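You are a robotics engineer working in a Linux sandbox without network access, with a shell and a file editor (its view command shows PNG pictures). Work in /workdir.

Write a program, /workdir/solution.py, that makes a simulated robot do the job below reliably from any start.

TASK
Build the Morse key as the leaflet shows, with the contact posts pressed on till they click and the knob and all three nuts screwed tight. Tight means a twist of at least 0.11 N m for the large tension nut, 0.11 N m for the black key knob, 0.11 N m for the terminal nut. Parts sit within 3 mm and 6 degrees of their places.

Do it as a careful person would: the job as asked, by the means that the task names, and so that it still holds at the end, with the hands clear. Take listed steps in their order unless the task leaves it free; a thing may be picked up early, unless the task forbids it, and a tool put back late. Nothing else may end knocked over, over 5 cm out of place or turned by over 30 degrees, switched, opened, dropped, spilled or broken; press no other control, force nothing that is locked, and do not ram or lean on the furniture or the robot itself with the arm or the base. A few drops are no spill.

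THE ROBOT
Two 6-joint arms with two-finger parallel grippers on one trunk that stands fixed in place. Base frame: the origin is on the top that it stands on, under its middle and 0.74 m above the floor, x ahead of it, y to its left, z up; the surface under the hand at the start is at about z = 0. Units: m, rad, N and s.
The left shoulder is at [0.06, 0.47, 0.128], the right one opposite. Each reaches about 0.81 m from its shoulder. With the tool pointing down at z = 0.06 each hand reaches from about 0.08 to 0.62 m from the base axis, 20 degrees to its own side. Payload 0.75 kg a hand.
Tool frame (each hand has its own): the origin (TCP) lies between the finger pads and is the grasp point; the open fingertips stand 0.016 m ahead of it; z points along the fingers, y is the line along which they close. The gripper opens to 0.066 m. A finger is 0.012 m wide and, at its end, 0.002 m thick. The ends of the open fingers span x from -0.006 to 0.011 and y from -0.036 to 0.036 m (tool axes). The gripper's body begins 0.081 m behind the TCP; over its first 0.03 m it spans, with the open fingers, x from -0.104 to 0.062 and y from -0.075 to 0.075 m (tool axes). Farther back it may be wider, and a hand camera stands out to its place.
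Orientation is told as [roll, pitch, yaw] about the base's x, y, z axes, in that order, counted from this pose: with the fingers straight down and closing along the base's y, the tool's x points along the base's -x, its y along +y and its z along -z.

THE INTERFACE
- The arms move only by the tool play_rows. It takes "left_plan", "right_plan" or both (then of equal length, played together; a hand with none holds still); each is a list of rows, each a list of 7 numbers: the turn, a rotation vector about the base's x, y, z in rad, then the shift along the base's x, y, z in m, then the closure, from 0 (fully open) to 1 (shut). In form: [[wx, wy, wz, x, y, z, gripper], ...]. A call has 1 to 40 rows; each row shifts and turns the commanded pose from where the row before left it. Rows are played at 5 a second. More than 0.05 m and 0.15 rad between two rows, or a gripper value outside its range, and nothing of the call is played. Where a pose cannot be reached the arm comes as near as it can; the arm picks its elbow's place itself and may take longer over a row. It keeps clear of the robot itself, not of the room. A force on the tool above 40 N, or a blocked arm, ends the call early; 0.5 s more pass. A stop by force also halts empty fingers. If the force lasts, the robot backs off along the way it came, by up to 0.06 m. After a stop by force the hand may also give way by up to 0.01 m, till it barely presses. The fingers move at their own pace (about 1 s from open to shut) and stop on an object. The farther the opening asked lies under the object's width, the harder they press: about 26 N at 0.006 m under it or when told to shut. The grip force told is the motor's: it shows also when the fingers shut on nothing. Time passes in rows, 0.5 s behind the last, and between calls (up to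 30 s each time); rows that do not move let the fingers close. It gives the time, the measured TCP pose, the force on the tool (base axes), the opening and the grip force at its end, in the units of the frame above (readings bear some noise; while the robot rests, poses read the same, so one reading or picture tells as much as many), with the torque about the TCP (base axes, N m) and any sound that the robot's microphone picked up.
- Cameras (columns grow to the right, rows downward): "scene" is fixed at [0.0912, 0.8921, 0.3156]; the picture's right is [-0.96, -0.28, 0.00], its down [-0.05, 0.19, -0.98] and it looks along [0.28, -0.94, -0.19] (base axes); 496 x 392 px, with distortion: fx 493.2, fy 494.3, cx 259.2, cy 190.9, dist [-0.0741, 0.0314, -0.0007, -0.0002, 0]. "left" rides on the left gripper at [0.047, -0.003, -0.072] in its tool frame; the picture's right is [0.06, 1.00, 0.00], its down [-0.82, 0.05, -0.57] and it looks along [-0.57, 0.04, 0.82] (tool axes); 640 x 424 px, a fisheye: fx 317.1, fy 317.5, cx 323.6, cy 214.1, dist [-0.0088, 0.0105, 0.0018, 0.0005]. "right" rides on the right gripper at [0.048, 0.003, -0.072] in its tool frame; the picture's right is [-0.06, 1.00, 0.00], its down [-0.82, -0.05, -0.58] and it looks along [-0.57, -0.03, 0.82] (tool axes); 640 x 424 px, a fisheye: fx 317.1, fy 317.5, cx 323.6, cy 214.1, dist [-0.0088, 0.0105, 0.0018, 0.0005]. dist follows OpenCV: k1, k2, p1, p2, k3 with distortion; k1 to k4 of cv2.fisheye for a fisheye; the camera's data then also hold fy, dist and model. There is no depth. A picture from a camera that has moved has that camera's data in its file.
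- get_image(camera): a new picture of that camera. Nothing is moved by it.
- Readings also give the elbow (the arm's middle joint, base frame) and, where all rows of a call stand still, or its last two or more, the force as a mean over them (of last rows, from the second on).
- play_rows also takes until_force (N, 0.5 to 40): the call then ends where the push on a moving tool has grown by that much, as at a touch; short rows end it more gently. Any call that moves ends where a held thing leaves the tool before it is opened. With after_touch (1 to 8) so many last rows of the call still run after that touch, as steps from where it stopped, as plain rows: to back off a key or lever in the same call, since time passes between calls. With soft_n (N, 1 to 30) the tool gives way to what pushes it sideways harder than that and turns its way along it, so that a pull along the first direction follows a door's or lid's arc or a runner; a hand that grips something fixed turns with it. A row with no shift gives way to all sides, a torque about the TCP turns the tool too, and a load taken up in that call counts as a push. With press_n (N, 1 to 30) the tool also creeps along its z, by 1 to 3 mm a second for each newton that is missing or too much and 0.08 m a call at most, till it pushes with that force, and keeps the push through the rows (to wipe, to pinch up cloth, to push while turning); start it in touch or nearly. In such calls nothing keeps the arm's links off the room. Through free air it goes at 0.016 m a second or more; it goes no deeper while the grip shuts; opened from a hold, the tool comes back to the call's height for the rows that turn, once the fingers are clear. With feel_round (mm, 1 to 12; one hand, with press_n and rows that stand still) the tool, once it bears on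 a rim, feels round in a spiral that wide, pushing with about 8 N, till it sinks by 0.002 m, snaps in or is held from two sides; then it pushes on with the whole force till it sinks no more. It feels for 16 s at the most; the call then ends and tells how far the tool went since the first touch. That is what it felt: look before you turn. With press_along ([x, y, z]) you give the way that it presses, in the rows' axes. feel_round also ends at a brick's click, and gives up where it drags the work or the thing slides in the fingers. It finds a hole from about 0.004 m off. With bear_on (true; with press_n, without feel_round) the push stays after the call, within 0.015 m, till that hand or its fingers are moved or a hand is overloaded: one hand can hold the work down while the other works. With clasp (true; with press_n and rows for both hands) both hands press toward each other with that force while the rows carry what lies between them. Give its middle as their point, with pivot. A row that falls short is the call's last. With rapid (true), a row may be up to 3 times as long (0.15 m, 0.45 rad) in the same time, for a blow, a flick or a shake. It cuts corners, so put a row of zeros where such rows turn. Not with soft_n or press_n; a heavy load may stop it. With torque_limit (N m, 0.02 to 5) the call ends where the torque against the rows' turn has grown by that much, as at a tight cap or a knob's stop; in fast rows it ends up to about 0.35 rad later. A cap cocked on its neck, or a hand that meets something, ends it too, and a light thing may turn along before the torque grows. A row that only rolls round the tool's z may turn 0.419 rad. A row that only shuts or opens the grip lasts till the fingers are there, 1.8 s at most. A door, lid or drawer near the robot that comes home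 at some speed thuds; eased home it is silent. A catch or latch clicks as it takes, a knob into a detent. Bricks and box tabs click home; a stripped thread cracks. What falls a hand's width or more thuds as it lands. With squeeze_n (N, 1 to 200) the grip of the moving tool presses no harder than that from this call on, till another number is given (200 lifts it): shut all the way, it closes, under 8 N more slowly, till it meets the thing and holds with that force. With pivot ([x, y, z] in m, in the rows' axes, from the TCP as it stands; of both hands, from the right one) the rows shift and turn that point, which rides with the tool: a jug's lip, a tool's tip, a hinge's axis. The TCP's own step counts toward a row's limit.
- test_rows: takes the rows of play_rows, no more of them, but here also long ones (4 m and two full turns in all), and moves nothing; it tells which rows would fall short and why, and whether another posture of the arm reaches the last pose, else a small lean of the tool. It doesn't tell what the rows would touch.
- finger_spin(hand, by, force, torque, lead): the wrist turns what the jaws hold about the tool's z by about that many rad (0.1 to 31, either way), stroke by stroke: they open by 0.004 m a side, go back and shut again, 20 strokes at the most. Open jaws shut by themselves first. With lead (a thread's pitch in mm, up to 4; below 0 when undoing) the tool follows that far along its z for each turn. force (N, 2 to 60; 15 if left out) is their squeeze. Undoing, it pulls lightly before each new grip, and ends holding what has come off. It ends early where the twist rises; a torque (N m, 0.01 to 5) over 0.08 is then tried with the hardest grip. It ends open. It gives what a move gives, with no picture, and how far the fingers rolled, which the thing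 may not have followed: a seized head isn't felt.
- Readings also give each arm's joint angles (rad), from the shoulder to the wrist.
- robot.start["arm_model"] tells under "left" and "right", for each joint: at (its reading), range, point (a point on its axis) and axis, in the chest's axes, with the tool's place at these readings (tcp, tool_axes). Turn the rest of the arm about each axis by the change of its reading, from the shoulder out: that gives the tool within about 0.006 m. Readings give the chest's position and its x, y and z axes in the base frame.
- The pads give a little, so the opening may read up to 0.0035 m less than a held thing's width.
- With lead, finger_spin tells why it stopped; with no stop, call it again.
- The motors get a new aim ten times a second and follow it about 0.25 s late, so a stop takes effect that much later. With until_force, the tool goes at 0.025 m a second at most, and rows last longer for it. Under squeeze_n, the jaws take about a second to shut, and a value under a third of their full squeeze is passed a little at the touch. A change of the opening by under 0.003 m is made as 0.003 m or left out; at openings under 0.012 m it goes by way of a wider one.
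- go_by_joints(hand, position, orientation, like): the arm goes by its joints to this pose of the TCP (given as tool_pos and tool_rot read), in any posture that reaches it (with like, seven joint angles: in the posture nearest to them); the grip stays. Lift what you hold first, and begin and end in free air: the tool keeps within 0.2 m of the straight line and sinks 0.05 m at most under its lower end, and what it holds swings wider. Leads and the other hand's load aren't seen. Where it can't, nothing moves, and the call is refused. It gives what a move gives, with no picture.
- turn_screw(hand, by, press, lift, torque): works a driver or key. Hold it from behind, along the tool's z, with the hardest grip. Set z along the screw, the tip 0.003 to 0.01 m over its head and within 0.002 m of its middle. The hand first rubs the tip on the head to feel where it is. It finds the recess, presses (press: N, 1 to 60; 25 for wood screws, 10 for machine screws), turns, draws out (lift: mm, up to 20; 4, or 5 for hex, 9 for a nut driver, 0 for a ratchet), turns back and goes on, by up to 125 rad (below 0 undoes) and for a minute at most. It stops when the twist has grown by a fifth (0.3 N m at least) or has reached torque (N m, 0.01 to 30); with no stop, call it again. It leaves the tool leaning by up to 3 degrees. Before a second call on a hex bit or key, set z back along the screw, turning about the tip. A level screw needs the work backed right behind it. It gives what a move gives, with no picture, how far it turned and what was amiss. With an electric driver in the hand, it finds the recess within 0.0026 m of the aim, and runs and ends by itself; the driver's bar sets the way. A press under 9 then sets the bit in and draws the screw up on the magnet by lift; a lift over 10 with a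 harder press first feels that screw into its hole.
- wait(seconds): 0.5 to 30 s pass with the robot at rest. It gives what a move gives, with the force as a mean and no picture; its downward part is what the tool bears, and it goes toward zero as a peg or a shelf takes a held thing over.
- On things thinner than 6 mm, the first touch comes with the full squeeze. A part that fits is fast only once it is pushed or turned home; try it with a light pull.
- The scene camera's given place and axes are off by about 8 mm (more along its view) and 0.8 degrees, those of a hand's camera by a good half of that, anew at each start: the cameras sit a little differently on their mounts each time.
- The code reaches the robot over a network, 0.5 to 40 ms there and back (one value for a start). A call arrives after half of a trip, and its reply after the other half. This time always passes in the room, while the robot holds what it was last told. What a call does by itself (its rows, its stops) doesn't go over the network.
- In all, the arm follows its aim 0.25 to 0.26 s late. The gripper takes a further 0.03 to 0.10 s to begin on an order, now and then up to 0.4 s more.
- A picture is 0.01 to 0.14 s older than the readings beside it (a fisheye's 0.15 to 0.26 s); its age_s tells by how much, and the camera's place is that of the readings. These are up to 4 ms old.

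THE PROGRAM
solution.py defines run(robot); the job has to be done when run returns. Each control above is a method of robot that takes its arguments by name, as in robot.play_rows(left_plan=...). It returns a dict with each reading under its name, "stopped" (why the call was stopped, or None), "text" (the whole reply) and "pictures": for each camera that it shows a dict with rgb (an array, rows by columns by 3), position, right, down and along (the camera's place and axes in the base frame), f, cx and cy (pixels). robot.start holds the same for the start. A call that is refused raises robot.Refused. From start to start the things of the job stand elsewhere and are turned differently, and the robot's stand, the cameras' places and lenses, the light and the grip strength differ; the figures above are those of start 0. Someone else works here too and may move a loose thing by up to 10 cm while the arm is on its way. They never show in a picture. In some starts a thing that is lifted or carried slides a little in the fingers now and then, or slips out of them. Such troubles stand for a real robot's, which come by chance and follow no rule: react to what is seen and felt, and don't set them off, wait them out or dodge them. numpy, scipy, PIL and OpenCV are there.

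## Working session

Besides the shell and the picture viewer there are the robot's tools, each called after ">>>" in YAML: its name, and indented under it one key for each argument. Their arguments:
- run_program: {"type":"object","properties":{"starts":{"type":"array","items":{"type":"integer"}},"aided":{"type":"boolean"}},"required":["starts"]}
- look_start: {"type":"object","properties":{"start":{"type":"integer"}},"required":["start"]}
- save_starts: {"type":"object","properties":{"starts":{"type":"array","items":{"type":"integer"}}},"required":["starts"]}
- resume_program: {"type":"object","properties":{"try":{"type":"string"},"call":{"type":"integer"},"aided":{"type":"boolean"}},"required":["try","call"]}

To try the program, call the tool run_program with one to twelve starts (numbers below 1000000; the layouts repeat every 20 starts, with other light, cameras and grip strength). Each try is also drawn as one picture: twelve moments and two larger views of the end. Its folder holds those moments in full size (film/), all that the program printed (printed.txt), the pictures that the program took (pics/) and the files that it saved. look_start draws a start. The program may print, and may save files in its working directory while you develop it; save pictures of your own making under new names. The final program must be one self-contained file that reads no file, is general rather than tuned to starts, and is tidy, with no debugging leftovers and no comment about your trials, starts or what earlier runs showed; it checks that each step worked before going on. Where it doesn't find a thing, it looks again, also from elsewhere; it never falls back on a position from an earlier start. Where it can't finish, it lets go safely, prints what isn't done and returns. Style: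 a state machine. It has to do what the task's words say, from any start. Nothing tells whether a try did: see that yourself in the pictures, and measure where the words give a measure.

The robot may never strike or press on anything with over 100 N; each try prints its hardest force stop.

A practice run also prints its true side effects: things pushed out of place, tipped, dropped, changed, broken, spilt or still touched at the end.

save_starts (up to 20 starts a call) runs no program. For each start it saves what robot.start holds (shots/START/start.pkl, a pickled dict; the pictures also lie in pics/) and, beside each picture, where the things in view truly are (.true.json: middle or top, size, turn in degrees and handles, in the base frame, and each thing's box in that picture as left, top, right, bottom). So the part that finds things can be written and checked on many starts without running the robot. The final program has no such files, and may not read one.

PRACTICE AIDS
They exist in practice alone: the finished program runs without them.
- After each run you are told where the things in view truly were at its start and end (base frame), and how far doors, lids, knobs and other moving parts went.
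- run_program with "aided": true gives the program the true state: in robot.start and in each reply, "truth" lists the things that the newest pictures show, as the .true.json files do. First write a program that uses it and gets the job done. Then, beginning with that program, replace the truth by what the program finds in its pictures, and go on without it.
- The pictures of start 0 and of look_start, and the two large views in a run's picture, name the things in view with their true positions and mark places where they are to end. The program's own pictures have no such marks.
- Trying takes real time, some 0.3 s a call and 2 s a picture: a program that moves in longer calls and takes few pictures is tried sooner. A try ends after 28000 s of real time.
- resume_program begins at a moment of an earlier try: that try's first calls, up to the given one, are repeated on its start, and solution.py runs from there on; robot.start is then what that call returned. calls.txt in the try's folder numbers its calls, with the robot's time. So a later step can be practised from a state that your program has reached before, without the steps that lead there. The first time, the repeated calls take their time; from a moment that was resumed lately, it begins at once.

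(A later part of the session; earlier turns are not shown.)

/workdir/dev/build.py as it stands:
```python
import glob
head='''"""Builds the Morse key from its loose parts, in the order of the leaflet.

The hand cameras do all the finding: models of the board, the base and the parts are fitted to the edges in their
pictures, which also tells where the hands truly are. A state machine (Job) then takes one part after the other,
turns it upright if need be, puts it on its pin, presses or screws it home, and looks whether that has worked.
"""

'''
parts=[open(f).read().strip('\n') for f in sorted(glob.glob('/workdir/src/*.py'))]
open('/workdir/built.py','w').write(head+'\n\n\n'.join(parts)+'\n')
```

```bash
cd /workdir; R=($(ls runs | grep '^027_start')); echo ${R[@]}; (timeout 560 python dev/replay.py ${R[@]:0:6} > tmp/rp0.txt 2>&1 &); timeout 560 python dev/replay.py ${R[@]:6:6} > tmp/rp1.txt 2>&1; sleep 8; cat tmp/rp0.txt tmp/rp1.txt
```

```text
027_start41 027_start45 027_start52 027_start53 027_start54 027_start57 027_start58 027_start59 027_start60 027_start67 027_start68 027_start70
027_start41 13 spots 1 robot [-321 68]
   post   [152 87] t90 Llay 21.8(9,-17>-17)@38,120 Rstand 10.0(0,-42>48)@0,90 Rfit 0.1(0,3>3) 
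   passes 19
027_start45 13 spots 1 robot [-317 68]
   post   [149 -123] t143 Rlay 42.5(-5,0>53)@-66,-120 Rstand 9.9(0,-42>48)@84,-90 Rfit 0.3(0,-3>-3) 
   post   [175 -61] t89 Rlay 24.6(0,29>0E)@112,-19 Rstand 10.2(0,-42>48)@84,-90 Rfit 0.0(0,0>0)  BAD contact post [ 4.3 -2.7  0.1] tilt 89/90
   passes 18
027_start52 13 spots 1 robot [-370 -79]
   post   [76 76] t90 Llay 19.0(0,23>24)@-8,84 Lstand 9.3(0,-42>48)@28,90 Lfit 0.0(0,0>0) 
   spring [-33 333] t89 Lstand 33.0(-9,41>-48)@28,210 Lfit 1.0(0,0>0) 
   green  [52 312] t89 Lstand 34.5(19,-36>54n)@84,240 Lfit 0.0(0,0>0) 
   passes 20
027_start53 13 spots 1 robot [-316 -30]
   post   [47 -74] t90 Rlay 18.6(0,-11>-12)@28,-79 Rstand 10.6(0,-36>54)@56,-90 Rfit 0.1(0,0>0) 
   post   [152 146] t179 Llay 21.7(0,-36>53)@92,275 Lstand 10.7(0,-36>54)@-28,90 Lfit 0.0(0,0>0) 
   passes 17
027_start54 13 spots 1 robot [-365 15]
   post   [80 -92] t90 Rlay 18.7(0,-6>-5)@-19,-125 Rstand 10.4(0,-36>54)@56,-90 Rfit 0.3(0,6>6) 
   passes 17
027_start57 13 spots 1 robot [-315 20]
   post   [102 -71] t90 Rlay 18.6(0,0>0)@50,-81 Rstand 10.0(0,-42>48)@28,-90 Rfit 0.3(0,-3>-3) 
   passes 16
027_start58 13 spots 1 robot [-316 122]
   nut    [-164 227] t179 Llay 21.1(0,-35>53)@-89,183 Rstand 9.7(0,42>-48)@-56,90 Rfit 0.0(0,0>0) 
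   passes 19
027_start59 13 spots 1 robot [-315 -26]
   post   [61 -75] t90 Rlay 18.2(0,-5>-6)@50,-81 Rstand 9.6(0,-42>48)@56,-90 Rfit 0.1(0,0>0) 
   passes 17
027_start60 13 spots 1 robot [-367 -31]
   post   [165 -41] t143 Rlay 19.3(5,35>-17)@-45,-90 Lstand 10.4(0,-42>48)@28,90 Lfit 0.3(0,6>6)  BAD contact post [ 2.2 -1.1  2.8] tilt 143/90
   passes 16
027_start67 13 spots 1 robot [-372 -29]
   passes 15
027_start68 13 spots 1 robot [-316 -30]
   post   [161 76] t89 Llay 23.5(0,-20>0E)@36,155 Lstand 10.4(0,-36>54)@112,210 Lfit 0.0(0,0>0) 
   tnut   [-155 54] t89 Llay 18.1(0,-6>-6)@-89,86 Lstand 9.5(0,48>-42)@-84,90 Lfit 0.0(0,0>0) 
   passes 18
027_start70 13 spots 1 robot [-366 -29]
   post   [105 11] t90 Llay 21.5(-9,0>0)@50,81 Lstand 9.8(0,-42>48)@28,90 Lfit 0.1(0,0>0) 
   passes 17
```

```bash
cd /workdir; python dev/build.py; cp built.py solution.py; cp built.py tmp/solution_029.py; rm -rf tmp/src_029; cp -r src tmp/src_029; head -30 solution.py; wc solution.py; python -c "import solution"; df -h /workdir | tail -1
```

```text
"""Builds the Morse key from its loose parts, in the order of the leaflet.

The hand cameras do all the finding: models of the board, the base and the parts are fitted to the edges in their
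pictures, which also tells where the hands truly are. A state machine (Job) then takes one part after the other,
turns it upright if need be, puts it on its pin, presses or screws it home, and looks whether that has worked.
"""

import collections
import enum
import itertools
import math
import re

import cv2
import numpy as np
from scipy import ndimage
from scipy.optimize import linear_sum_assignment
from scipy.spatial.transform import Rotation

# --------------------------------------------------------------------------
# Poses (4 x 4 matrices, metres and radians)
# --------------------------------------------------------------------------

MM = 0.001
DEG = math.pi / 180
X, Y, Z = np.eye(3)
TOOL_DOWN = np.diag([-1.0, 1.0, -1.0])


def norm(v):
  2258  13798 113264 solution.py
/dev/vda        252G   11G   72G  13% /
```

>>> run_program:
  starts: [113,114,115,116,117,118,119,120,121,122,123,124]

```text
start 113: the program ran to its end; ended at 1306 s after 971 calls; force stops 0; side effects: none; picture: runs/030_start113/film.png
truly, at the start (base frame, m): brass bearing cradle middle [0.372, 0.209, 0.027], turned -11.0 degrees; coil spring middle [0.293, -0.055, 0.02], turned -20.0 degrees; brass key lever middle [0.285, -0.104, 0.022], turned 87.0 degrees; white bush middle [0.315, 0.278, 0.014], turned 141.0 degrees; brown finger plate middle [0.38, -0.21, 0.02], turned -90.0 degrees; green collar middle [0.205, 0.194, 0.015], turned 173.0 degrees; red collar middle [0.17, -0.072, 0.005], turned 35.0 degrees; contact post middle [0.368, -0.045, 0.017], turned -56.0 degrees; contact post middle [0.472, 0.176, 0.01], turned -4.0 degrees; large tension nut middle [0.283, -0.23, 0.017], turned 85.0 degrees; black key knob middle [0.445, -0.231, 0.024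], turned 156.0 degrees; terminal nut middle [0.191, 0.054, 0.017], turned 176.0 degrees; terminal nut middle [0.218, 0.095, 0.017], turned 69.0 degrees; morse key base middle [0.32, 0.03, 0.043], turned -90.0 degrees; beige job board middle [0.32, 0.03, 0.012], turned -90.0 degrees; morse key leaflet middle [0.592, 0.05, 0.133], turned -90.0 degrees
truly, at the end (base frame, m): brass bearing cradle middle [0.326, 0.022, 0.045], turned 90.0 degrees; coil spring middle [0.297, 0.023, 0.038], turned 28.0 degrees; brass key lever middle [0.304, 0.021, 0.06], turned -89.0 degrees; white bush middle [0.298, 0.021, 0.062], turned 127.0 degrees; brown finger plate middle [0.242, 0.019, 0.06], turned -82.0 degrees; green collar middle [0.369, 0.06, 0.035], turned -174.0 degrees; red collar middle [0.37, -0.016, 0.035], turned 86.0 degrees; contact post middle [0.27, 0.021, 0.038], turned -120.0 degrees; contact post middle [0.362, 0.022, 0.038], turned -163.0 degrees; large tension nut middle [0.298, 0.022, 0.072], turned 37.0 degrees; black key knob middle [0.242, 0.02, 0.076], turned 155.0 degrees; terminal nut middle [0.369, 0.06, 0.046], turned -180.0 degrees; terminal nut middle [0.37, -0.016, 0.046], turned 31.0 degrees; duster middle [0.302, 0.501, 0.018], its own corners [[0.232, 0.476, 0.001], [0.18, 0.528, 0.007], [0.45, 0.507, 0.001], [0.328, 0.386, 0.001]], 28% lying open; morse key base middle [0.312, 0.022, 0.043], turned -89.0 degrees; beige job board middle [0.32, 0.03, 0.012], turned -90.0 degrees
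The terminal nut is tight: 0.24 N m after 6.1 turns.
The terminal nut is tight: 0.20 N m after 6.1 turns.
The large tension nut is tight: 0.29 N m after 6.2 turns.
The black key knob is tight: 0.32 N m after 6.1 turns.
The Morse key is built.

start 114: the program ran to its end; ended at 1498 s after 1107 calls; force stops 0; side effects: none; picture: runs/030_start114/film.png
truly, at the start (base frame, m): brass bearing cradle middle [0.476, 0.12, 0.027], turned 89.0 degrees; coil spring middle [0.462, 0.222, 0.02], turned 37.0 degrees; brass key lever middle [0.443, -0.305, 0.022], turned 127.0 degrees; white bush middle [0.33, 0.112, 0.014], turned 167.0 degrees; brown finger plate middle [0.43, -0.26, 0.02], turned -90.0 degrees; green collar middle [0.292, 0.125, 0.015], turned -19.0 degrees; red collar middle [0.284, -0.149, 0.015], turned -2.0 degrees; contact post middle [0.447, -0.112, 0.017], turned -133.0 degrees; contact post middle [0.505, 0.036, 0.017], turned -90.0 degrees; large tension nut middle [0.222, -0.044, 0.01], turned -52.0 degrees; black key knob middle [0.382, -0.162, 0.024], turned -158.0 degrees; terminal nut middle [0.321, 0.258, 0.017], turned -14.0 degrees; terminal nut middle [0.262, 0.028, 0.017], turned -107.0 degrees; morse key base middle [0.37, -0.02, 0.043], turned -90.0 degrees; beige job board middle [0.37, -0.02, 0.012], turned -90.0 degrees; morse key leaflet middle [0.642, 0.006, 0.133], turned -91.0 degrees
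truly, at the end (base frame, m): brass bearing cradle middle [0.375, -0.022, 0.045], turned 94.0 degrees; coil spring middle [0.347, -0.023, 0.038], turned 55.0 degrees; brass key lever middle [0.353, -0.024, 0.06], turned -86.0 degrees; white bush middle [0.347, -0.024, 0.062], turned -42.0 degrees; brown finger plate middle [0.292, -0.027, 0.06], turned -72.0 degrees; green collar middle [0.417, 0.019, 0.035], turned -18.0 degrees; red collar middle [0.422, -0.056, 0.035], turned -12.0 degrees; contact post middle [0.411, -0.019, 0.038], turned 94.0 degrees; contact post middle [0.319, -0.026, 0.038], turned -108.0 degrees; large tension nut middle [0.347, -0.024, 0.072], turned 31.0 degrees; black key knob middle [0.291, -0.028, 0.076], turned 157.0 degrees; terminal nut middle [0.422, -0.056, 0.046], turned -1.0 degrees; terminal nut middle [0.416, 0.02, 0.046], turned -102.0 degrees; duster middle [0.352, 0.451, 0.018], its own corners [[0.282, 0.426, 0.001], [0.23, 0.478, 0.007], [0.5, 0.457, 0.001], [0.378, 0.336, 0.001]], 28% lying open; morse key base middle [0.361, -0.023, 0.043], turned -86.0 degrees
Setback: the contact post was not found.
Setback: the contact post did not click.
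Setback: the coil spring did not go onto its pin.
The terminal nut is tight: 0.18 N m after 6.2 turns.
The terminal nut is tight: 0.18 N m after 6.1 turns.
The large tension nut is tight: 0.25 N m after 6.2 turns.
The black key knob is tight: 0.42 N m after 6.2 turns.
The Morse key is built.

start 115: the program ran to its end; ended at 1429 s after 1031 calls; force stops 0; side effects: none; picture: runs/030_start115/film.png
truly, at the start (base frame, m): brass bearing cradle middle [0.367, 0.133, 0.027], turned 29.0 degrees; coil spring middle [0.204, 0.075, 0.02], turned -48.0 degrees; brass key lever middle [0.312, -0.245, 0.03], turned -90.0 degrees; white bush middle [0.257, 0.209, 0.014], turned 107.0 degrees; brown finger plate middle [0.38, -0.31, 0.02], turned -90.0 degrees; green collar middle [0.309, 0.191, 0.015], turned 50.0 degrees; red collar middle [0.207, -0.214, 0.015], turned 59.0 degrees; contact post middle [0.436, -0.154, 0.017], turned 126.0 degrees; contact post middle [0.452, -0.068, 0.017], turned 159.0 degrees; large tension nut middle [0.267, -0.186, 0.017], turned 33.0 degrees; black key knob middle [0.44, -0.344, 0.024], turned 23.0 degrees; terminal nut middle [0.209, 0.156, 0.017], turned -118.0 degrees; terminal nut middle [0.377, 0.256, 0.007], turned -68.0 degrees; morse key base middle [0.32, -0.07, 0.043], turned -90.0 degrees; beige job board middle [0.32, -0.07, 0.012], turned -90.0 degrees; morse key leaflet middle [0.601, -0.101, 0.133], turned -90.0 degrees
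truly, at the end (base frame, m): brass bearing cradle middle [0.334, -0.077, 0.045], turned -93.0 degrees; coil spring middle [0.306, -0.074, 0.038], turned -26.0 degrees; brass key lever middle [0.312, -0.075, 0.06], turned -94.0 degrees; white bush middle [0.306, -0.076, 0.062], turned -9.0 degrees; brown finger plate middle [0.25, -0.071, 0.06], turned -69.0 degrees; green collar middle [0.38, -0.041, 0.035], turned 165.0 degrees; red collar middle [0.376, -0.117, 0.035], turned 47.0 degrees; contact post middle [0.278, -0.074, 0.038], turned 75.0 degrees; contact post middle [0.37, -0.079, 0.038], turned -52.0 degrees; large tension nut middle [0.306, -0.076, 0.072], turned -43.0 degrees; black key knob middle [0.25, -0.071, 0.076], turned 27.0 degrees; terminal nut middle [0.376, -0.117, 0.046], turned 10.0 degrees; terminal nut middle [0.38, -0.041, 0.046], turned -12.0 degrees; duster middle [0.302, 0.401, 0.018], its own corners [[0.232, 0.376, 0.001], [0.18, 0.428, 0.007], [0.45, 0.406, 0.001], [0.328, 0.286, 0.001]], 28% lying open; morse key base middle [0.32, -0.076, 0.043], turned -93.0 degrees; beige job board middle [0.32, -0.07, 0.012], turned -90.0 degrees
Setback: the coil spring slid in the fingers.
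Setback: the terminal nut could not be gripped for screwing.
The terminal nut is tight: 0.26 N m after 6.1 turns.
Setback: the terminal nut slid in the fingers.
The terminal nut is tight: 0.23 N m after 6.2 turns.
The large tension nut is tight: 0.35 N m after 6.2 turns.
The black key knob is tight: 0.30 N m after 6.1 turns.
The Morse key is built.

start 116: the program ran to its end; ended at 1390 s after 1029 calls; force stops 0; side effects: none; picture: runs/030_start116/film.png
truly, at the start (base frame, m): brass bearing cradle middle [0.452, -0.155, 0.027], turned -88.0 degrees; coil spring middle [0.31, -0.219, 0.02], turned 166.0 degrees; brass key lever middle [0.271, -0.35, 0.022], turned 161.0 degrees; white bush middle [0.407, 0.211, 0.014], turned -114.0 degrees; brown finger plate middle [0.38, -0.31, 0.02], turned -90.0 degrees; green collar middle [0.223, 0.07, 0.015], turned 34.0 degrees; red collar middle [0.158, -0.264, 0.005], turned -177.0 degrees; contact post middle [0.443, -0.09, 0.017], turned 115.0 degrees; contact post middle [0.444, -0.252, 0.017], turned -178.0 degrees; large tension nut middle [0.317, 0.036, 0.017], turned 34.0 degrees; black key knob middle [0.447, -0.299, 0.024], turned 65.0 degrees; terminal nut middle [0.254, 0.189, 0.017], turned -26.0 degrees; terminal nut middle [0.259, 0.074, 0.017], turned -134.0 degrees; morse key base middle [0.32, -0.07, 0.043], turned -90.0 degrees; beige job board middle [0.32, -0.07, 0.012], turned -90.0 degrees; morse key leaflet middle [0.592, -0.168, 0.133], turned -89.0 degrees
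truly, at the end (base frame, m): brass bearing cradle middle [0.334, -0.078, 0.045], turned 88.0 degrees; coil spring middle [0.305, -0.078, 0.038], turned -159.0 degrees; brass key lever middle [0.312, -0.077, 0.06], turned -93.0 degrees; white bush middle [0.306, -0.078, 0.062], turned 83.0 degrees; brown finger plate middle [0.25, -0.073, 0.06], turned -72.0 degrees; green collar middle [0.379, -0.042, 0.035], turned 15.0 degrees; red collar middle [0.377, -0.118, 0.035], turned 146.0 degrees; contact post middle [0.37, -0.08, 0.038], turned 39.0 degrees; contact post middle [0.278, -0.076, 0.038], turned -90.0 degrees; large tension nut middle [0.306, -0.077, 0.072], turned -40.0 degrees; black key knob middle [0.25, -0.073, 0.076], turned 43.0 degrees; terminal nut middle [0.376, -0.118, 0.046], turned -97.0 degrees; terminal nut middle [0.379, -0.042, 0.046], turned 18.0 degrees; duster middle [0.302, 0.401, 0.018], its own corners [[0.232, 0.376, 0.001], [0.18, 0.428, 0.007], [0.45, 0.407, 0.001], [0.328, 0.286, 0.001]], 28% lying open; morse key base middle [0.32, -0.078, 0.043], turned -92.0 degrees; beige job board middle [0.32, -0.07, 0.012], turned -90.0 degrees
Setback: the contact post did not click.
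Setback: the contact post did not click.
The terminal nut is tight: 0.21 N m after 6.1 turns.
Setback: the terminal nut was not found.
The terminal nut is tight: 0.18 N m after 6.1 turns.
The large tension nut is tight: 0.21 N m after 6.2 turns.
The black key knob is tight: 0.34 N m after 6.1 turns.
The Morse key is built.

start 117: the program ran to its end; ended at 1463 s after 1131 calls; force stops 0; side effects: none; picture: runs/030_start117/film.png
truly, at the start (base frame, m): brass bearing cradle middle [0.409, 0.148, 0.027], turned 100.0 degrees; coil spring middle [0.29, 0.179, 0.02], turned 131.0 degrees; brass key lever middle [0.312, -0.195, 0.03], turned -90.0 degrees; white bush middle [0.192, 0.216, 0.014], turned -102.0 degrees; brown finger plate middle [0.38, -0.26, 0.02], turned -90.0 degrees; green collar middle [0.33, 0.187, 0.015], turned 19.0 degrees; red collar middle [0.224, -0.285, 0.015], turned 66.0 degrees; contact post middle [0.422, -0.089, 0.017], turned -15.0 degrees; contact post middle [0.453, 0.028, 0.017], turned -99.0 degrees; large tension nut middle [0.312, -0.246, 0.017], turned 102.0 degrees; black key knob middle [0.171, -0.065, 0.014], turned 168.0 degrees; terminal nut middle [0.252, 0.211, 0.017], turned -150.0 degrees; terminal nut middle [0.447, 0.222, 0.017], turned 176.0 degrees; morse key base middle [0.32, -0.02, 0.043], turned -90.0 degrees; beige job board middle [0.32, -0.02, 0.012], turned -90.0 degrees; morse key leaflet middle [0.592, -0.046, 0.133], turned -90.0 degrees
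truly, at the end (base frame, m): brass bearing cradle middle [0.331, -0.018, 0.045], turned 91.0 degrees; coil spring middle [0.303, -0.018, 0.038], turned 95.0 degrees; brass key lever middle [0.309, -0.018, 0.06], turned -90.0 degrees; white bush middle [0.303, -0.019, 0.062], turned -59.0 degrees; brown finger plate middle [0.247, -0.018, 0.06], turned -70.0 degrees; green collar middle [0.374, 0.021, 0.035], turned 18.0 degrees; red collar middle [0.376, -0.055, 0.035], turned 72.0 degrees; contact post middle [0.367, -0.017, 0.038], turned -31.0 degrees; contact post middle [0.275, -0.019, 0.038], turned 70.0 degrees; large tension nut middle [0.303, -0.019, 0.072], turned 41.0 degrees; black key knob middle [0.247, -0.018, 0.077], turned 143.0 degrees; terminal nut middle [0.376, -0.055, 0.046], turned 142.0 degrees; terminal nut middle [0.374, 0.021, 0.046], turned 130.0 degrees; duster middle [0.302, 0.451, 0.018], its own corners [[0.232, 0.426, 0.001], [0.18, 0.478, 0.007], [0.45, 0.456, 0.001], [0.328, 0.336, 0.001]], 28% lying open; morse key base middle [0.317, -0.018, 0.043], turned -89.0 degrees; beige job board middle [0.32, -0.02, 0.012], turned -90.0 degrees
Setback: the contact post did not click.
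Setback: the contact post did not click.
The terminal nut is tight: 0.18 N m after 6.7 turns.
The terminal nut is tight: 0.14 N m after 6.4 turns.
The large tension nut is tight: 0.17 N m after 6.2 turns.
The black key knob is tight: 0.25 N m after 6.1 turns.
The Morse key is built.

start 118: the program ran to its end; ended at 1345 s after 980 calls; force stops 0; side effects: none; picture: runs/030_start118/film.png
truly, at the start (base frame, m): brass bearing cradle middle [0.356, -0.213, 0.027], turned 9.0 degrees; coil spring middle [0.16, -0.012, 0.006], turned 90.0 degrees; brass key lever middle [0.275, -0.264, 0.026], turned 88.0 degrees; white bush middle [0.365, 0.124, 0.014], turned -126.0 degrees; brown finger plate middle [0.38, -0.36, 0.02], turned -90.0 degrees; green collar middle [0.318, 0.104, 0.015], turned 85.0 degrees; red collar middle [0.183, -0.182, 0.015], turned 14.0 degrees; contact post middle [0.45, 0.031, 0.017], turned 130.0 degrees; contact post middle [0.442, -0.021, 0.017], turned -153.0 degrees; large tension nut middle [0.395, -0.413, 0.017], turned 74.0 degrees; black key knob middle [0.312, -0.321, 0.024], turned -93.0 degrees; terminal nut middle [0.156, 0.107, 0.007], turned 11.0 degrees; terminal nut middle [0.187, -0.063, 0.017], turned -27.0 degrees; morse key base middle [0.32, -0.12, 0.043], turned -90.0 degrees; beige job board middle [0.32, -0.12, 0.012], turned -90.0 degrees; morse key leaflet middle [0.582, -0.115, 0.133], turned -90.0 degrees
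truly, at the end (base frame, m): brass bearing cradle middle [0.331, -0.127, 0.045], turned -92.0 degrees; coil spring middle [0.303, -0.126, 0.038], turned 21.0 degrees; brass key lever middle [0.309, -0.126, 0.06], turned -92.0 degrees; white bush middle [0.304, -0.127, 0.062], turned 173.0 degrees; brown finger plate middle [0.248, -0.124, 0.06], turned -63.0 degrees; green collar middle [0.376, -0.092, 0.035], turned -39.0 degrees; red collar middle [0.374, -0.167, 0.035], turned -8.0 degrees; contact post middle [0.275, -0.126, 0.038], turned 106.0 degrees; contact post middle [0.367, -0.129, 0.038], turned 136.0 degrees; large tension nut middle [0.303, -0.127, 0.072], turned 47.0 degrees; black key knob middle [0.247, -0.124, 0.076], turned -93.0 degrees; terminal nut middle [0.377, -0.091, 0.046], turned 47.0 degrees; terminal nut middle [0.374, -0.167, 0.046], turned -90.0 degrees; duster middle [0.302, 0.351, 0.018], its own corners [[0.232, 0.326, 0.001], [0.18, 0.378, 0.007], [0.45, 0.356, 0.001], [0.328, 0.236, 0.001]], 28% lying open; morse key base middle [0.317, -0.127, 0.043], turned -92.0 degrees; beige job board middle [0.32, -0.12, 0.012], turned -90.0 degrees
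The terminal nut is tight: 0.22 N m after 6.2 turns.
Setback: the terminal nut slid in the fingers.
Setback: the terminal nut slid in the fingers.
The terminal nut is tight: 0.19 N m after 6.2 turns.
The large tension nut is tight: 0.33 N m after 6.2 turns.
The black key knob is tight: 0.31 N m after 6.1 turns.
The Morse key is built.

start 119: the program ran to its end; ended at 1314 s after 1011 calls; force stops 0; side effects: none; picture: runs/030_start119/film.png
truly, at the start (base frame, m): brass bearing cradle middle [0.42, 0.206, 0.027], turned -108.0 degrees; coil spring middle [0.209, 0.074, 0.02], turned 115.0 degrees; brass key lever middle [0.286, -0.1, 0.022], turned -46.0 degrees; white bush middle [0.196, 0.244, 0.014], turned 82.0 degrees; brown finger plate middle [0.38, -0.21, 0.02], turned -90.0 degrees; green collar middle [0.233, 0.293, 0.015], turned -118.0 degrees; red collar middle [0.248, -0.284, 0.007], turned -19.0 degrees; contact post middle [0.381, -0.044, 0.017], turned 113.0 degrees; contact post middle [0.339, 0.114, 0.017], turned 177.0 degrees; large tension nut middle [0.212, -0.006, 0.017], turned 10.0 degrees; black key knob middle [0.435, -0.252, 0.024], turned 179.0 degrees; terminal nut middle [0.304, 0.168, 0.017], turned 148.0 degrees; terminal nut middle [0.319, 0.266, 0.017], turned 92.0 degrees; morse key base middle [0.32, 0.03, 0.043], turned -90.0 degrees; beige job board middle [0.32, 0.03, 0.012], turned -90.0 degrees; morse key leaflet middle [0.58, 0.032, 0.133], turned -88.0 degrees
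truly, at the end (base frame, m): brass bearing cradle middle [0.331, 0.026, 0.045], turned -92.0 degrees; coil spring middle [0.303, 0.028, 0.038], turned 167.0 degrees; brass key lever middle [0.31, 0.027, 0.06], turned -93.0 degrees; white bush middle [0.303, 0.026, 0.062], turned 94.0 degrees; brown finger plate middle [0.248, 0.03, 0.06], turned -84.0 degrees; green collar middle [0.377, 0.062, 0.035], turned -128.0 degrees; red collar middle [0.374, -0.014, 0.035], turned 135.0 degrees; contact post middle [0.275, 0.028, 0.038], turned -114.0 degrees; contact post middle [0.367, 0.025, 0.038], turned 52.0 degrees; large tension nut middle [0.303, 0.027, 0.072], turned -146.0 degrees; black key knob middle [0.248, 0.03, 0.076], turned 158.0 degrees; terminal nut middle [0.377, 0.062, 0.046], turned 123.0 degrees; terminal nut middle [0.374, -0.014, 0.046], turned 55.0 degrees; duster middle [0.302, 0.501, 0.018], its own corners [[0.232, 0.476, 0.001], [0.18, 0.528, 0.007], [0.45, 0.507, 0.001], [0.328, 0.386, 0.001]], 28% lying open; morse key base middle [0.317, 0.027, 0.043], turned -92.0 degrees; beige job board middle [0.32, 0.03, 0.012], turned -90.0 degrees
Setback: the contact post did not click.
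Setback: the contact post did not click.
The terminal nut is tight: 0.16 N m after 6.1 turns.
The terminal nut is tight: 0.14 N m after 6.5 turns.
The large tension nut is tight: 0.25 N m after 6.1 turns.
The black key knob is tight: 0.31 N m after 6.2 turns.
The Morse key is built.

start 120: the program ran to its end; ended at 1307 s after 1012 calls; force stops 0; side effects: none; picture: runs/030_start120/film.png
truly, at the start (base frame, m): brass bearing cradle middle [0.495, 0.172, 0.027], turned -175.0 degrees; coil spring middle [0.444, 0.303, 0.02], turned -106.0 degrees; brass key lever middle [0.475, -0.275, 0.021], turned -14.0 degrees; white bush middle [0.288, 0.225, 0.014], turned -96.0 degrees; brown finger plate middle [0.43, -0.21, 0.02], turned -90.0 degrees; green collar middle [0.325, 0.31, 0.015], turned 23.0 degrees; red collar middle [0.254, -0.087, 0.015], turned -18.0 degrees; contact post middle [0.407, 0.203, 0.017], turned -119.0 degrees; contact post middle [0.533, -0.011, 0.007], turned -57.0 degrees; large tension nut middle [0.342, 0.116, 0.017], turned -87.0 degrees; black key knob middle [0.346, -0.111, 0.024], turned 8.0 degrees; terminal nut middle [0.254, 0.148, 0.017], turned 58.0 degrees; terminal nut middle [0.286, 0.304, 0.017], turned 135.0 degrees; morse key base middle [0.37, 0.03, 0.043], turned -90.0 degrees; beige job board middle [0.37, 0.03, 0.012], turned -90.0 degrees; duster middle [0.352, 0.501, 0.018], its own corners [[0.282, 0.476, 0.001], [0.23, 0.528, 0.007], [0.5, 0.506, 0.001], [0.378, 0.386, 0.001]], 28% lying open
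truly, at the end (base frame, m): brass bearing cradle middle [0.381, 0.04, 0.045], turned -90.0 degrees; coil spring middle [0.353, 0.04, 0.038], turned -139.0 degrees; brass key lever middle [0.36, 0.041, 0.06], turned -91.0 degrees; white bush middle [0.354, 0.039, 0.062], turned -111.0 degrees; brown finger plate middle [0.298, 0.041, 0.06], turned -80.0 degrees; green collar middle [0.426, 0.076, 0.035], turned 88.0 degrees; red collar middle [0.425, 0.0, 0.035], turned -108.0 degrees; contact post middle [0.325, 0.04, 0.038], turned 67.0 degrees; contact post middle [0.417, 0.039, 0.038], turned 18.0 degrees; large tension nut middle [0.353, 0.04, 0.072], turned -167.0 degrees; black key knob middle [0.298, 0.042, 0.077], turned -46.0 degrees; terminal nut middle [0.426, 0.077, 0.046], turned 50.0 degrees; terminal nut middle [0.425, 0.001, 0.046], turned 157.0 degrees; duster middle [0.352, 0.501, 0.018], its own corners [[0.282, 0.476, 0.001], [0.23, 0.528, 0.007], [0.5, 0.506, 0.001], [0.378, 0.386, 0.001]], 28% lying open; morse key base middle [0.367, 0.039, 0.043], turned -91.0 degrees; beige job board middle [0.37, 0.031, 0.012], turned -90.0 degrees
Setback: the contact post did not click.
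Setback: the contact post did not click.
Setback: the coil spring slid in the fingers.
The terminal nut is tight: 0.15 N m after 6.3 turns.
The terminal nut is tight: 0.17 N m after 6.1 turns.
The large tension nut is tight: 0.20 N m after 6.2 turns.
The black key knob is tight: 0.28 N m after 6.2 turns.
The Morse key is built.

start 121: the program ran to its end; ended at 1326 s after 975 calls; force stops 0; side effects: none; picture: runs/030_start121/film.png
truly, at the start (base frame, m): brass bearing cradle middle [0.438, 0.136, 0.027], turned 74.0 degrees; coil spring middle [0.297, -0.236, 0.02], turned 11.0 degrees; brass key lever middle [0.388, -0.361, 0.022], turned -32.0 degrees; white bush middle [0.165, -0.108, 0.007], turned 104.0 degrees; brown finger plate middle [0.38, -0.31, 0.02], turned -90.0 degrees; green collar middle [0.398, 0.213, 0.015], turned -169.0 degrees; red collar middle [0.199, -0.28, 0.015], turned -31.0 degrees; contact post middle [0.433, -0.002, 0.017], turned -95.0 degrees; contact post middle [0.472, 0.018, 0.007], turned -135.0 degrees; large tension nut middle [0.292, -0.185, 0.017], turned 28.0 degrees; black key knob middle [0.29, -0.31, 0.024], turned -90.0 degrees; terminal nut middle [0.193, -0.031, 0.017], turned -147.0 degrees; terminal nut middle [0.217, 0.188, 0.017], turned 117.0 degrees; morse key base middle [0.32, -0.07, 0.043], turned -90.0 degrees; beige job board middle [0.32, -0.07, 0.012], turned -90.0 degrees; morse key leaflet middle [0.589, -0.074, 0.133], turned -90.0 degrees
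truly, at the end (base frame, m): brass bearing cradle middle [0.33, -0.075, 0.045], turned -89.0 degrees; coil spring middle [0.303, -0.076, 0.038], turned -17.0 degrees; brass key lever middle [0.308, -0.075, 0.06], turned -90.0 degrees; white bush middle [0.303, -0.075, 0.062], turned 144.0 degrees; brown finger plate middle [0.247, -0.075, 0.06], turned -69.0 degrees; green collar middle [0.374, -0.036, 0.035], turned -59.0 degrees; red collar middle [0.375, -0.112, 0.035], turned -33.0 degrees; contact post middle [0.274, -0.076, 0.038], turned 106.0 degrees; contact post middle [0.366, -0.074, 0.038], turned 173.0 degrees; large tension nut middle [0.302, -0.075, 0.072], turned -42.0 degrees; black key knob middle [0.246, -0.075, 0.076], turned -87.0 degrees; terminal nut middle [0.375, -0.112, 0.046], turned 146.0 degrees; terminal nut middle [0.374, -0.036, 0.046], turned 129.0 degrees; duster middle [0.302, 0.401, 0.018], its own corners [[0.232, 0.376, 0.001], [0.18, 0.428, 0.007], [0.45, 0.407, 0.001], [0.328, 0.286, 0.001]], 28% lying open; morse key base middle [0.316, -0.075, 0.043], turned -89.0 degrees; beige job board middle [0.319, -0.071, 0.012], turned -90.0 degrees
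The terminal nut is tight: 0.21 N m after 6.2 turns.
The terminal nut is tight: 0.20 N m after 6.2 turns.
Setback: the white bush slid in the fingers.
Setback: the white bush slid in the fingers.
The large tension nut is tight: 0.21 N m after 6.2 turns.
The black key knob is tight: 0.30 N m after 6.1 turns.
The Morse key is built.

start 122: the program ran to its end; ended at 1310 s after 997 calls; force stops 0; side effects: none; picture: runs/030_start122/film.png
truly, at the start (base frame, m): brass bearing cradle middle [0.45, 0.123, 0.027], turned -101.0 degrees; coil spring middle [0.286, -0.168, 0.02], turned -158.0 degrees; brass key lever middle [0.432, -0.36, 0.022], turned 156.0 degrees; white bush middle [0.336, 0.2, 0.014], turned -172.0 degrees; brown finger plate middle [0.38, -0.31, 0.02], turned -90.0 degrees; green collar middle [0.158, 0.031, 0.005], turned 67.0 degrees; red collar middle [0.22, -0.162, 0.015], turned 47.0 degrees; contact post middle [0.433, -0.032, 0.017], turned -68.0 degrees; contact post middle [0.417, -0.258, 0.017], turned 10.0 degrees; large tension nut middle [0.282, 0.071, 0.017], turned -166.0 degrees; black key knob middle [0.31, -0.317, 0.024], turned -54.0 degrees; terminal nut middle [0.201, 0.096, 0.017], turned 60.0 degrees; terminal nut middle [0.237, 0.165, 0.017], turned -36.0 degrees; morse key base middle [0.32, -0.07, 0.043], turned -90.0 degrees; beige job board middle [0.32, -0.07, 0.012], turned -90.0 degrees; duster middle [0.302, 0.401, 0.018], its own corners [[0.232, 0.376, 0.001], [0.18, 0.428, 0.007], [0.45, 0.406, 0.001], [0.328, 0.286, 0.001]], 28% lying open
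truly, at the end (base frame, m): brass bearing cradle middle [0.332, -0.075, 0.045], turned -90.0 degrees; coil spring middle [0.303, -0.075, 0.038], turned 179.0 degrees; brass key lever middle [0.311, -0.074, 0.06], turned -91.0 degrees; white bush middle [0.304, -0.075, 0.062], turned 41.0 degrees; brown finger plate middle [0.248, -0.073, 0.06], turned -70.0 degrees; green collar middle [0.376, -0.037, 0.035], turned 63.0 degrees; red collar middle [0.376, -0.113, 0.035], turned 35.0 degrees; contact post middle [0.368, -0.075, 0.038], turned 149.0 degrees; contact post middle [0.276, -0.074, 0.038], turned 147.0 degrees; large tension nut middle [0.304, -0.074, 0.072], turned 123.0 degrees; black key knob middle [0.249, -0.073, 0.076], turned -76.0 degrees; terminal nut middle [0.376, -0.113, 0.046], turned 158.0 degrees; terminal nut middle [0.376, -0.037, 0.046], turned -30.0 degrees; duster middle [0.302, 0.401, 0.018], its own corners [[0.232, 0.376, 0.001], [0.18, 0.428, 0.007], [0.45, 0.406, 0.001], [0.328, 0.286, 0.001]], 28% lying open; morse key base middle [0.318, -0.075, 0.043], turned -90.0 degrees; beige job board middle [0.32, -0.071, 0.012], turned -90.0 degrees
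The terminal nut is tight: 0.18 N m after 6.2 turns.
The terminal nut is tight: 0.18 N m after 6.1 turns.
The large tension nut is tight: 0.23 N m after 6.1 turns.
The black key knob is tight: 0.37 N m after 6.2 turns.
The Morse key is built.

start 123: the program ran to its end; ended at 1491 s after 1016 calls; force stops 0; side effects: none; picture: runs/030_start123/film.png
truly, at the start (base frame, m): brass bearing cradle middle [0.494, -0.047, 0.027], turned 51.0 degrees; coil spring middle [0.344, -0.171, 0.02], turned 153.0 degrees; brass key lever middle [0.362, -0.245, 0.03], turned -90.0 degrees; white bush middle [0.465, 0.181, 0.014], turned -20.0 degrees; brown finger plate middle [0.43, -0.31, 0.02], turned -90.0 degrees; green collar middle [0.47, 0.241, 0.007], turned 1.0 degrees; red collar middle [0.269, -0.235, 0.015], turned -69.0 degrees; contact post middle [0.486, -0.099, 0.017], turned 67.0 degrees; contact post middle [0.489, -0.189, 0.017], turned -121.0 degrees; large tension nut middle [0.38, -0.175, 0.017], turned -90.0 degrees; black key knob middle [0.34, -0.31, 0.024], turned -90.0 degrees; terminal nut middle [0.301, 0.073, 0.017], turned -54.0 degrees; terminal nut middle [0.236, -0.015, 0.017], turned 100.0 degrees; morse key base middle [0.37, -0.07, 0.043], turned -90.0 degrees; beige job board middle [0.37, -0.07, 0.012], turned -90.0 degrees; duster middle [0.352, 0.401, 0.018], its own corners [[0.282, 0.376, 0.001], [0.23, 0.428, 0.007], [0.5, 0.406, 0.001], [0.378, 0.286, 0.001]], 28% lying open
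truly, at the end (base frame, m): brass bearing cradle middle [0.383, -0.072, 0.045], turned -91.0 degrees; coil spring middle [0.354, -0.071, 0.038], turned 130.0 degrees; brass key lever middle [0.359, -0.071, 0.069], turned -95.0 degrees; white bush middle [0.465, 0.181, 0.014], turned -20.0 degrees; brown finger plate middle [0.297, -0.064, 0.065], turned -45.0 degrees; green collar middle [0.428, -0.035, 0.035], turned 35.0 degrees; red collar middle [0.426, -0.111, 0.035], turned -52.0 degrees; contact post middle [0.327, -0.071, 0.038], turned -111.0 degrees; contact post middle [0.419, -0.073, 0.038], turned -63.0 degrees; large tension nut middle [0.38, -0.175, 0.017], turned -90.0 degrees; black key knob middle [0.34, -0.31, 0.024], turned -90.0 degrees; terminal nut middle [0.426, -0.111, 0.046], turned -109.0 degrees; terminal nut middle [0.428, -0.035, 0.046], turned 44.0 degrees; duster middle [0.352, 0.401, 0.018], its own corners [[0.282, 0.376, 0.001], [0.23, 0.428, 0.007], [0.5, 0.406, 0.001], [0.378, 0.286, 0.001]], 28% lying open; morse key base middle [0.369, -0.072, 0.043], turned -91.0 degrees; beige job board middle [0.37, -0.07, 0.012], turned -90.0 degrees
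The terminal nut is tight: 0.22 N m after 6.2 turns.
The terminal nut is tight: 0.20 N m after 6.2 turns.
Setback: the brown finger plate was not seen on its pin.
Setback: the brown finger plate was not found.
Setback: the brown finger plate was not seen on its pin.
Setback: the brown finger plate was not found.
Setback: the brown finger plate was not seen on its pin.
Setback: the brown finger plate was not found.
Setback: the brown finger plate was not seen on its pin.
Setback: the brown finger plate was not found.
Setback: the brown finger plate was not seen on its pin.
Setback: the brown finger plate was not found.
Setback: the brown finger plate was not seen on its pin.
Setback: the brown finger plate was not found.
Setback: the brown finger plate was not seen on its pin.
Setback: the brown finger plate was not found.
Setback: the brown finger plate was not seen on its pin.
Setback: the brown finger plate was not found.
Setback: the brown finger plate was not seen on its pin.
Setback: the brown finger plate was not found.
Setback: the brown finger plate was not seen on its pin.
Setback: the brown finger plate was not found.
Setback: the brown finger plate was not seen on its pin.
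Not done: brown finger plate, white bush, large tension nut, black key knob (the brown finger plate was not seen on its pin).

start 124: the program ran to its end; ended at 1508 s after 1060 calls; force stops 0; side effects: none; picture: runs/030_start124/film.png
truly, at the start (base frame, m): brass bearing cradle middle [0.455, 0.136, 0.027], turned -73.0 degrees; coil spring middle [0.297, 0.201, 0.02], turned -179.0 degrees; brass key lever middle [0.468, -0.303, 0.025], turned 163.0 degrees; white bush middle [0.334, 0.175, 0.014], turned -54.0 degrees; brown finger plate middle [0.43, -0.31, 0.02], turned -90.0 degrees; green collar middle [0.373, 0.203, 0.015], turned -178.0 degrees; red collar middle [0.302, -0.275, 0.015], turned 127.0 degrees; contact post middle [0.483, -0.032, 0.017], turned 148.0 degrees; contact post middle [0.485, -0.201, 0.017], turned 66.0 degrees; large tension nut middle [0.24, 0.049, 0.017], turned -166.0 degrees; black key knob middle [0.363, -0.211, 0.024], turned -165.0 degrees; terminal nut middle [0.249, -0.099, 0.017], turned 55.0 degrees; terminal nut middle [0.198, -0.032, 0.007], turned 124.0 degrees; morse key base middle [0.37, -0.07, 0.043], turned -90.0 degrees; beige job board middle [0.37, -0.07, 0.012], turned -90.0 degrees; duster middle [0.352, 0.401, 0.018], its own corners [[0.282, 0.376, 0.001], [0.23, 0.428, 0.007], [0.5, 0.406, 0.001], [0.378, 0.286, 0.001]], 28% lying open
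truly, at the end (base frame, m): brass bearing cradle middle [0.383, -0.078, 0.045], turned 86.0 degrees; coil spring middle [0.355, -0.076, 0.038], turned 16.0 degrees; brass key lever middle [0.361, -0.077, 0.06], turned -93.0 degrees; white bush middle [0.355, -0.076, 0.062], turned 137.0 degrees; brown finger plate middle [0.3, -0.074, 0.06], turned -71.0 degrees; green collar middle [0.429, -0.043, 0.035], turned 28.0 degrees; red collar middle [0.425, -0.118, 0.035], turned 73.0 degrees; contact post middle [0.419, -0.08, 0.038], turned -162.0 degrees; contact post middle [0.327, -0.074, 0.038], turned 78.0 degrees; large tension nut middle [0.355, -0.076, 0.072], turned 117.0 degrees; black key knob middle [0.299, -0.074, 0.076], turned 151.0 degrees; terminal nut middle [0.425, -0.118, 0.046], turned -5.0 degrees; terminal nut middle [0.43, -0.043, 0.046], turned 8.0 degrees; duster middle [0.352, 0.401, 0.018], its own corners [[0.282, 0.376, 0.001], [0.23, 0.428, 0.007], [0.5, 0.406, 0.001], [0.378, 0.286, 0.001]], 28% lying open; morse key base middle [0.369, -0.077, 0.043], turned -94.0 degrees; beige job board middle [0.37, -0.07, 0.012], turned -90.0 degrees
Setback: the red collar could not be gripped.
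Setback: the red collar was not found.
The terminal nut is tight: 0.19 N m after 6.1 turns.
The terminal nut is tight: 0.22 N m after 6.2 turns.
The large tension nut is tight: 0.24 N m after 6.1 turns.
The black key knob is tight: 0.34 N m after 6.2 turns.
The Morse key is built.
```

View /workdir/runs/030_start123/film.png

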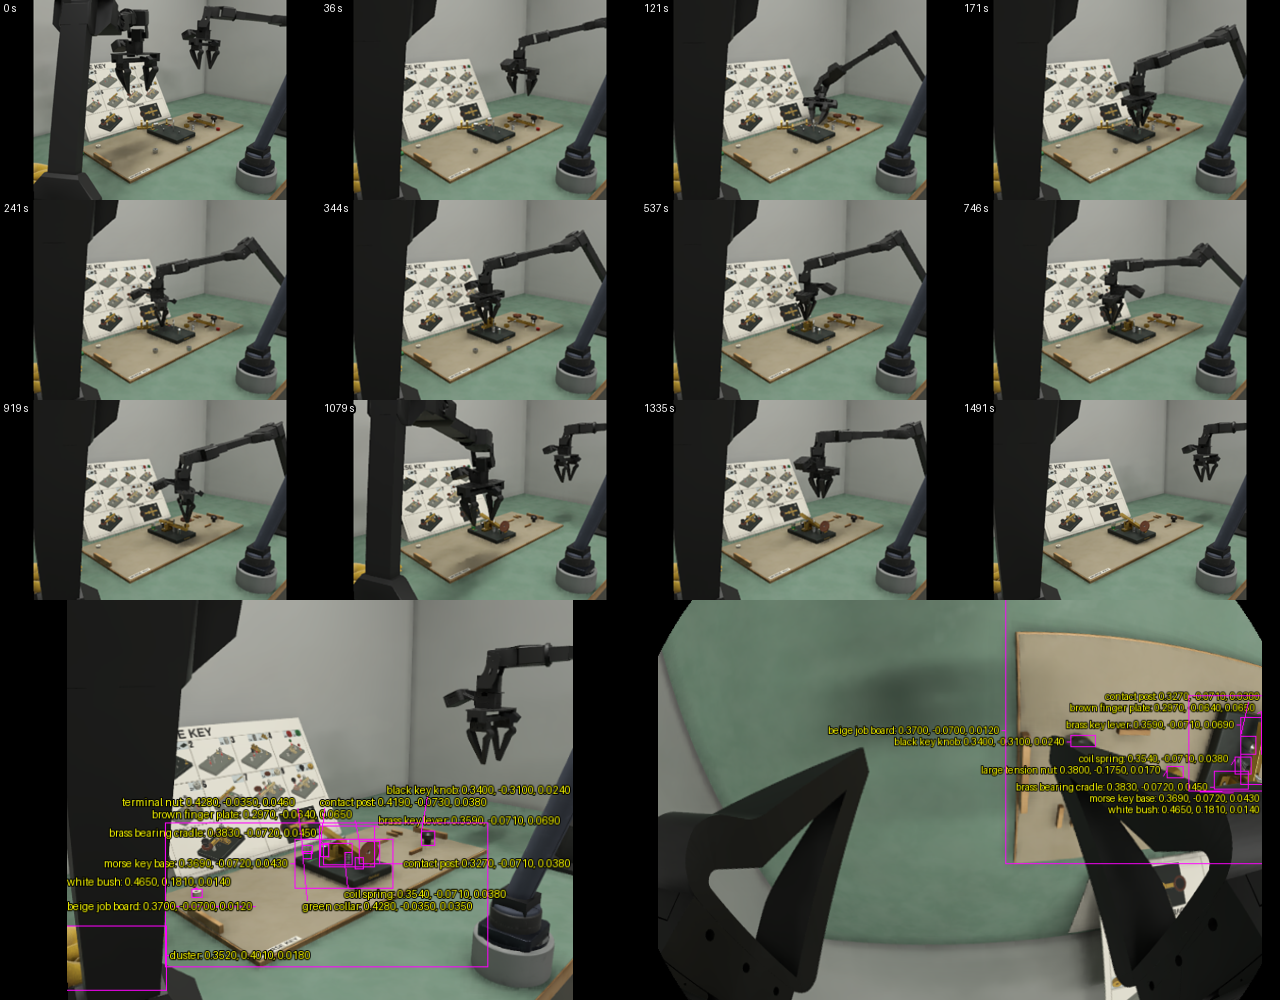

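```bash
cd /workdir; cat dev/sheet.py; cat dev/blind.py; ls runs/030_start123; ls runs/030_start123/pics | grep png | tr '\n' ' ' | tail -c 3000; head -5 runs/030_start123/calls.txt; grep -n get_image runs/030_start123/calls.txt | sed -n 75,125p | cut -c1-100
```

```text
"""sheet.py run a b [cols]: crops of the hand pictures a..b of a try."""
import sys,glob,os,cv2,numpy as np
def sheet(items,cols=5,k=.75):
    ims=[]
    for fn in items:
        im=cv2.imread(fn)[20:340,130:530].astype(np.float32); im=cv2.resize(np.uint8(np.clip(255*(im/np.percentile(im,99))**.7,0,255)),None,fx=k,fy=k,interpolation=cv2.INTER_AREA)
        cv2.putText(im,fn.split('start')[1].split('/')[0]+':'+os.path.basename(fn)[:-4],(5,15),0,.5,(0,0,255),1); ims.append(im)
    ims+=[0*ims[0]]*(-len(ims)%cols); cv2.imwrite('/workdir/tmp/sheet.png',np.vstack([np.hstack(ims[i:i+cols]) for i in range(0,len(ims),cols)]))
def files(run): return sorted(glob.glob('/workdir/runs/%s/pics/*.png'%run),key=lambda x:int(os.path.basename(x).split('_')[0]))
if __name__=='__main__':
    sheet(files(sys.argv[1])[int(sys.argv[2]):int(sys.argv[3]):int(sys.argv[4]) if len(sys.argv)>4 else 1])
"""Replays the pictures of a try that has no log (poses from the pictures' camera data)."""
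import sys,json; sys.path.insert(0,'/workdir/dev')
from calls import *
from sheet import files
class Blind:
    class Refused(Exception): pass
    def __init__(s,run):
        s.start=pickle.load(open('/workdir/shots/%s/start.pkl'%run.split('start')[1],'rb')); s.F=[x for x in files(run) if not os.path.basename(x).startswith('000')]
        s.r=dict(s.start); s.hands={k:Hand(None if 0 else s,k,None) for k in SIDES}
    def cam(s,fn): return dict(json.load(open(fn[:-3]+'json')),rgb=cv2.imread(fn)[...,::-1].copy())
    def at(s,side,fn,gap):
        h=s.hands[side]; T=View(s.cam(fn)).told@inverse(h.mount); q=h.arm.backward(T); a=np.zeros(7); a[MOVING_JOINTS]=q*h.arm.signs
        s.r.update({side+'_tool_pos':T[:3,3],side+'_tool_rot':Rotation.from_matrix(T[:3,:3]@TOOL_DOWN.T).as_euler('xyz'),side+'_joint angles':a,side+'_finger_gap':gap})
        return dict(s.r,stopped=None,text='')
    def play_rows(s,**kw):
        (k,rows),=kw.items(); side=k[:-5]; return s.at(side,[x for x in s.F if side in os.path.basename(x)][0],OPEN*(1-rows[-1][6]))
    def get_image(s,camera):
        fn=s.F.pop(0); assert camera in fn,fn; return dict(pictures={camera:s.cam(fn)},text='')
    def view(s,job,n,gap=OPEN):
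        fn=[x for x in s.F if int(os.path.basename(x).split('_')[0])==n][0]; side=fn.split('_')[-1][:-4]; h=[h for h in job.hands if h.side==side][0]
        h.read(s.at(side,fn,gap)); v=View(s.cam(fn)); v.camera=h.tool@h.mount; v.hand,v.q,v.gap=h,h.q,h.gap; return job.bench.study(v)
def blind(run):
    R=Blind(run); job=Job(R)
    while job.state is not State.CHOOSE: job.advance()
    return R,job
calls.txt
film
film.png
pics
printed.txt
solution.py
t.png 1030_left.png 1033_left.png 1036_right.png 1038_right.png 1040_right.png 1042_right.png 1044_right.png 1046_right.png 1048_right.png 1050_right.png 1053_left.png 1055_left.png 1057_left.png 1059_left.png 1061_left.png 1063_left.png 1066_right.png 1068_right.png 106_right.png 1071_right.png 1073_right.png 124_right.png 126_right.png 129_right.png 131_right.png 139_right.png 147_right.png 160_right.png 166_right.png 184_right.png 186_right.png 189_right.png 191_right.png 204_right.png 207_right.png 215_right.png 218_right.png 220_right.png 224_left.png 231_left.png 241_right.png 247_right.png 254_right.png 272_right.png 274_right.png 276_right.png 278_right.png 289_right.png 293_right.png 310_right.png 313_left.png 315_left.png 318_left.png 325_left.png 334_right.png 342_right.png 346_right.png 355_right.png 359_left.png 361_left.png 364_right.png 371_right.png 374_right.png 384_right.png 388_right.png 404_right.png 418_right.png 431_right.png 440_right.png 449_right.png 464_right.png 483_right.png 496_right.png 510_right.png 512_right.png 515_right.png 517_right.png 526_right.png 530_right.png 546_right.png 551_right.png 563_right.png 578_right.png 593_right.png 607_right.png 624_right.png 641_right.png 665_right.png 680_right.png 690_right.png 692_right.png 694_right.png 696_right.png 703_right.png 707_right.png 718_right.png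 720_right.png 722_right.png 724_right.png 732_right.png 736_right.png 747_right.png 749_right.png 751_right.png 753_right.png 755_right.png 757_right.png 759_right.png 761_right.png 764_left.png 766_left.png 768_left.png 771_left.png 773_left.png 775_left.png 778_right.png 780_right.png 783_right.png 785_right.png 787_right.png 789_right.png 791_right.png 793_right.png 795_right.png 797_right.png 801_left.png 803_left.png 805_left.png 807_left.png 809_left.png 811_left.png 814_right.png 816_right.png 818_right.png 820_right.png 822_right.png 824_right.png 826_right.png 828_right.png 832_left.png 834_left.png 836_left.png 838_left.png 840_left.png 842_left.png 844_left.png 846_left.png 848_left.png 850_left.png 852_left.png 854_left.png 856_left.png 858_left.png 861_right.png 863_right.png 865_right.png 867_right.png 869_right.png 871_right.png 874_right.png 876_right.png 878_right.png 880_right.png 882_right.png 884_right.png 886_right.png 888_right.png 890_right.png 892_right.png 895_left.png 897_left.png 899_left.png 901_left.png 903_left.png 905_left.png 909_right.png 911_right.png 913_right.png 915_right.png 917_right.png 919_right.png 921_right.png 923_right.png 926_left.png 928_left.png 930_left.png 932_left.png 934_left.png 936_left.png 939_right.png 941_right.png 944_right.png 946_right.png 948_right.png 950_right.png 952_right.png 954_right.png 957_left.png 959_left.png 961_left.png 963_left.png 965_left.png 967_left.png 970_right.png 972_right.png 974_right.png 976_right.png 978_right.png 980_right.png 982_right.png 985_right.png 987_right.png 989_right.png 992_left.png 994_left.png 996_left.png 998_left.png 1 2.0 s play_rows
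2 3.7 s play_rows
3 3.7 s get_image
4 3.8 s get_image
5 6.6 s play_rows
422:422 618.6 s get_image
440:440 634.0 s get_image
453:453 644.9 s get_image
467:467 658.0 s get_image
469:469 660.9 s get_image
471:471 666.7 s get_image
473:473 671.1 s get_image
482:482 681.1 s get_image
486:486 684.1 s get_image
502:502 701.8 s get_image
506:506 709.1 s get_image
518:518 724.1 s get_image
533:533 742.0 s get_image
547:547 758.8 s get_image
561:561 775.6 s get_image
577:577 794.3 s get_image
594:594 812.4 s get_image
617:617 833.2 s get_image
632:632 846.1 s get_image
642:642 856.1 s get_image
644:644 858.6 s get_image
646:646 865.0 s get_image
648:648 870.0 s get_image
654:654 876.7 s get_image
658:658 879.5 s get_image
669:669 896.6 s get_image
671:671 899.3 s get_image
673:673 905.6 s get_image
675:675 910.3 s get_image
682:682 919.1 s get_image
686:686 922.1 s get_image
697:697 933.4 s get_image
699:699 938.1 s get_image
701:701 943.8 s get_image
703:703 945.7 s get_image
705:705 947.6 s get_image
707:707 951.4 s get_image
709:709 953.3 s get_image
711:711 955.2 s get_image
714:714 961.9 s get_image
716:716 963.9 s get_image
718:718 965.8 s get_image
720:720 969.5 s get_image
722:722 971.5 s get_image
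724:724 973.4 s get_image
727:727 984.3 s get_image
729:729 991.0 s get_image
732:732 1000.8 s get_image
734:734 1005.5 s get_image
736:736 1008.1 s get_image
738:738 1010.1 s get_image
```

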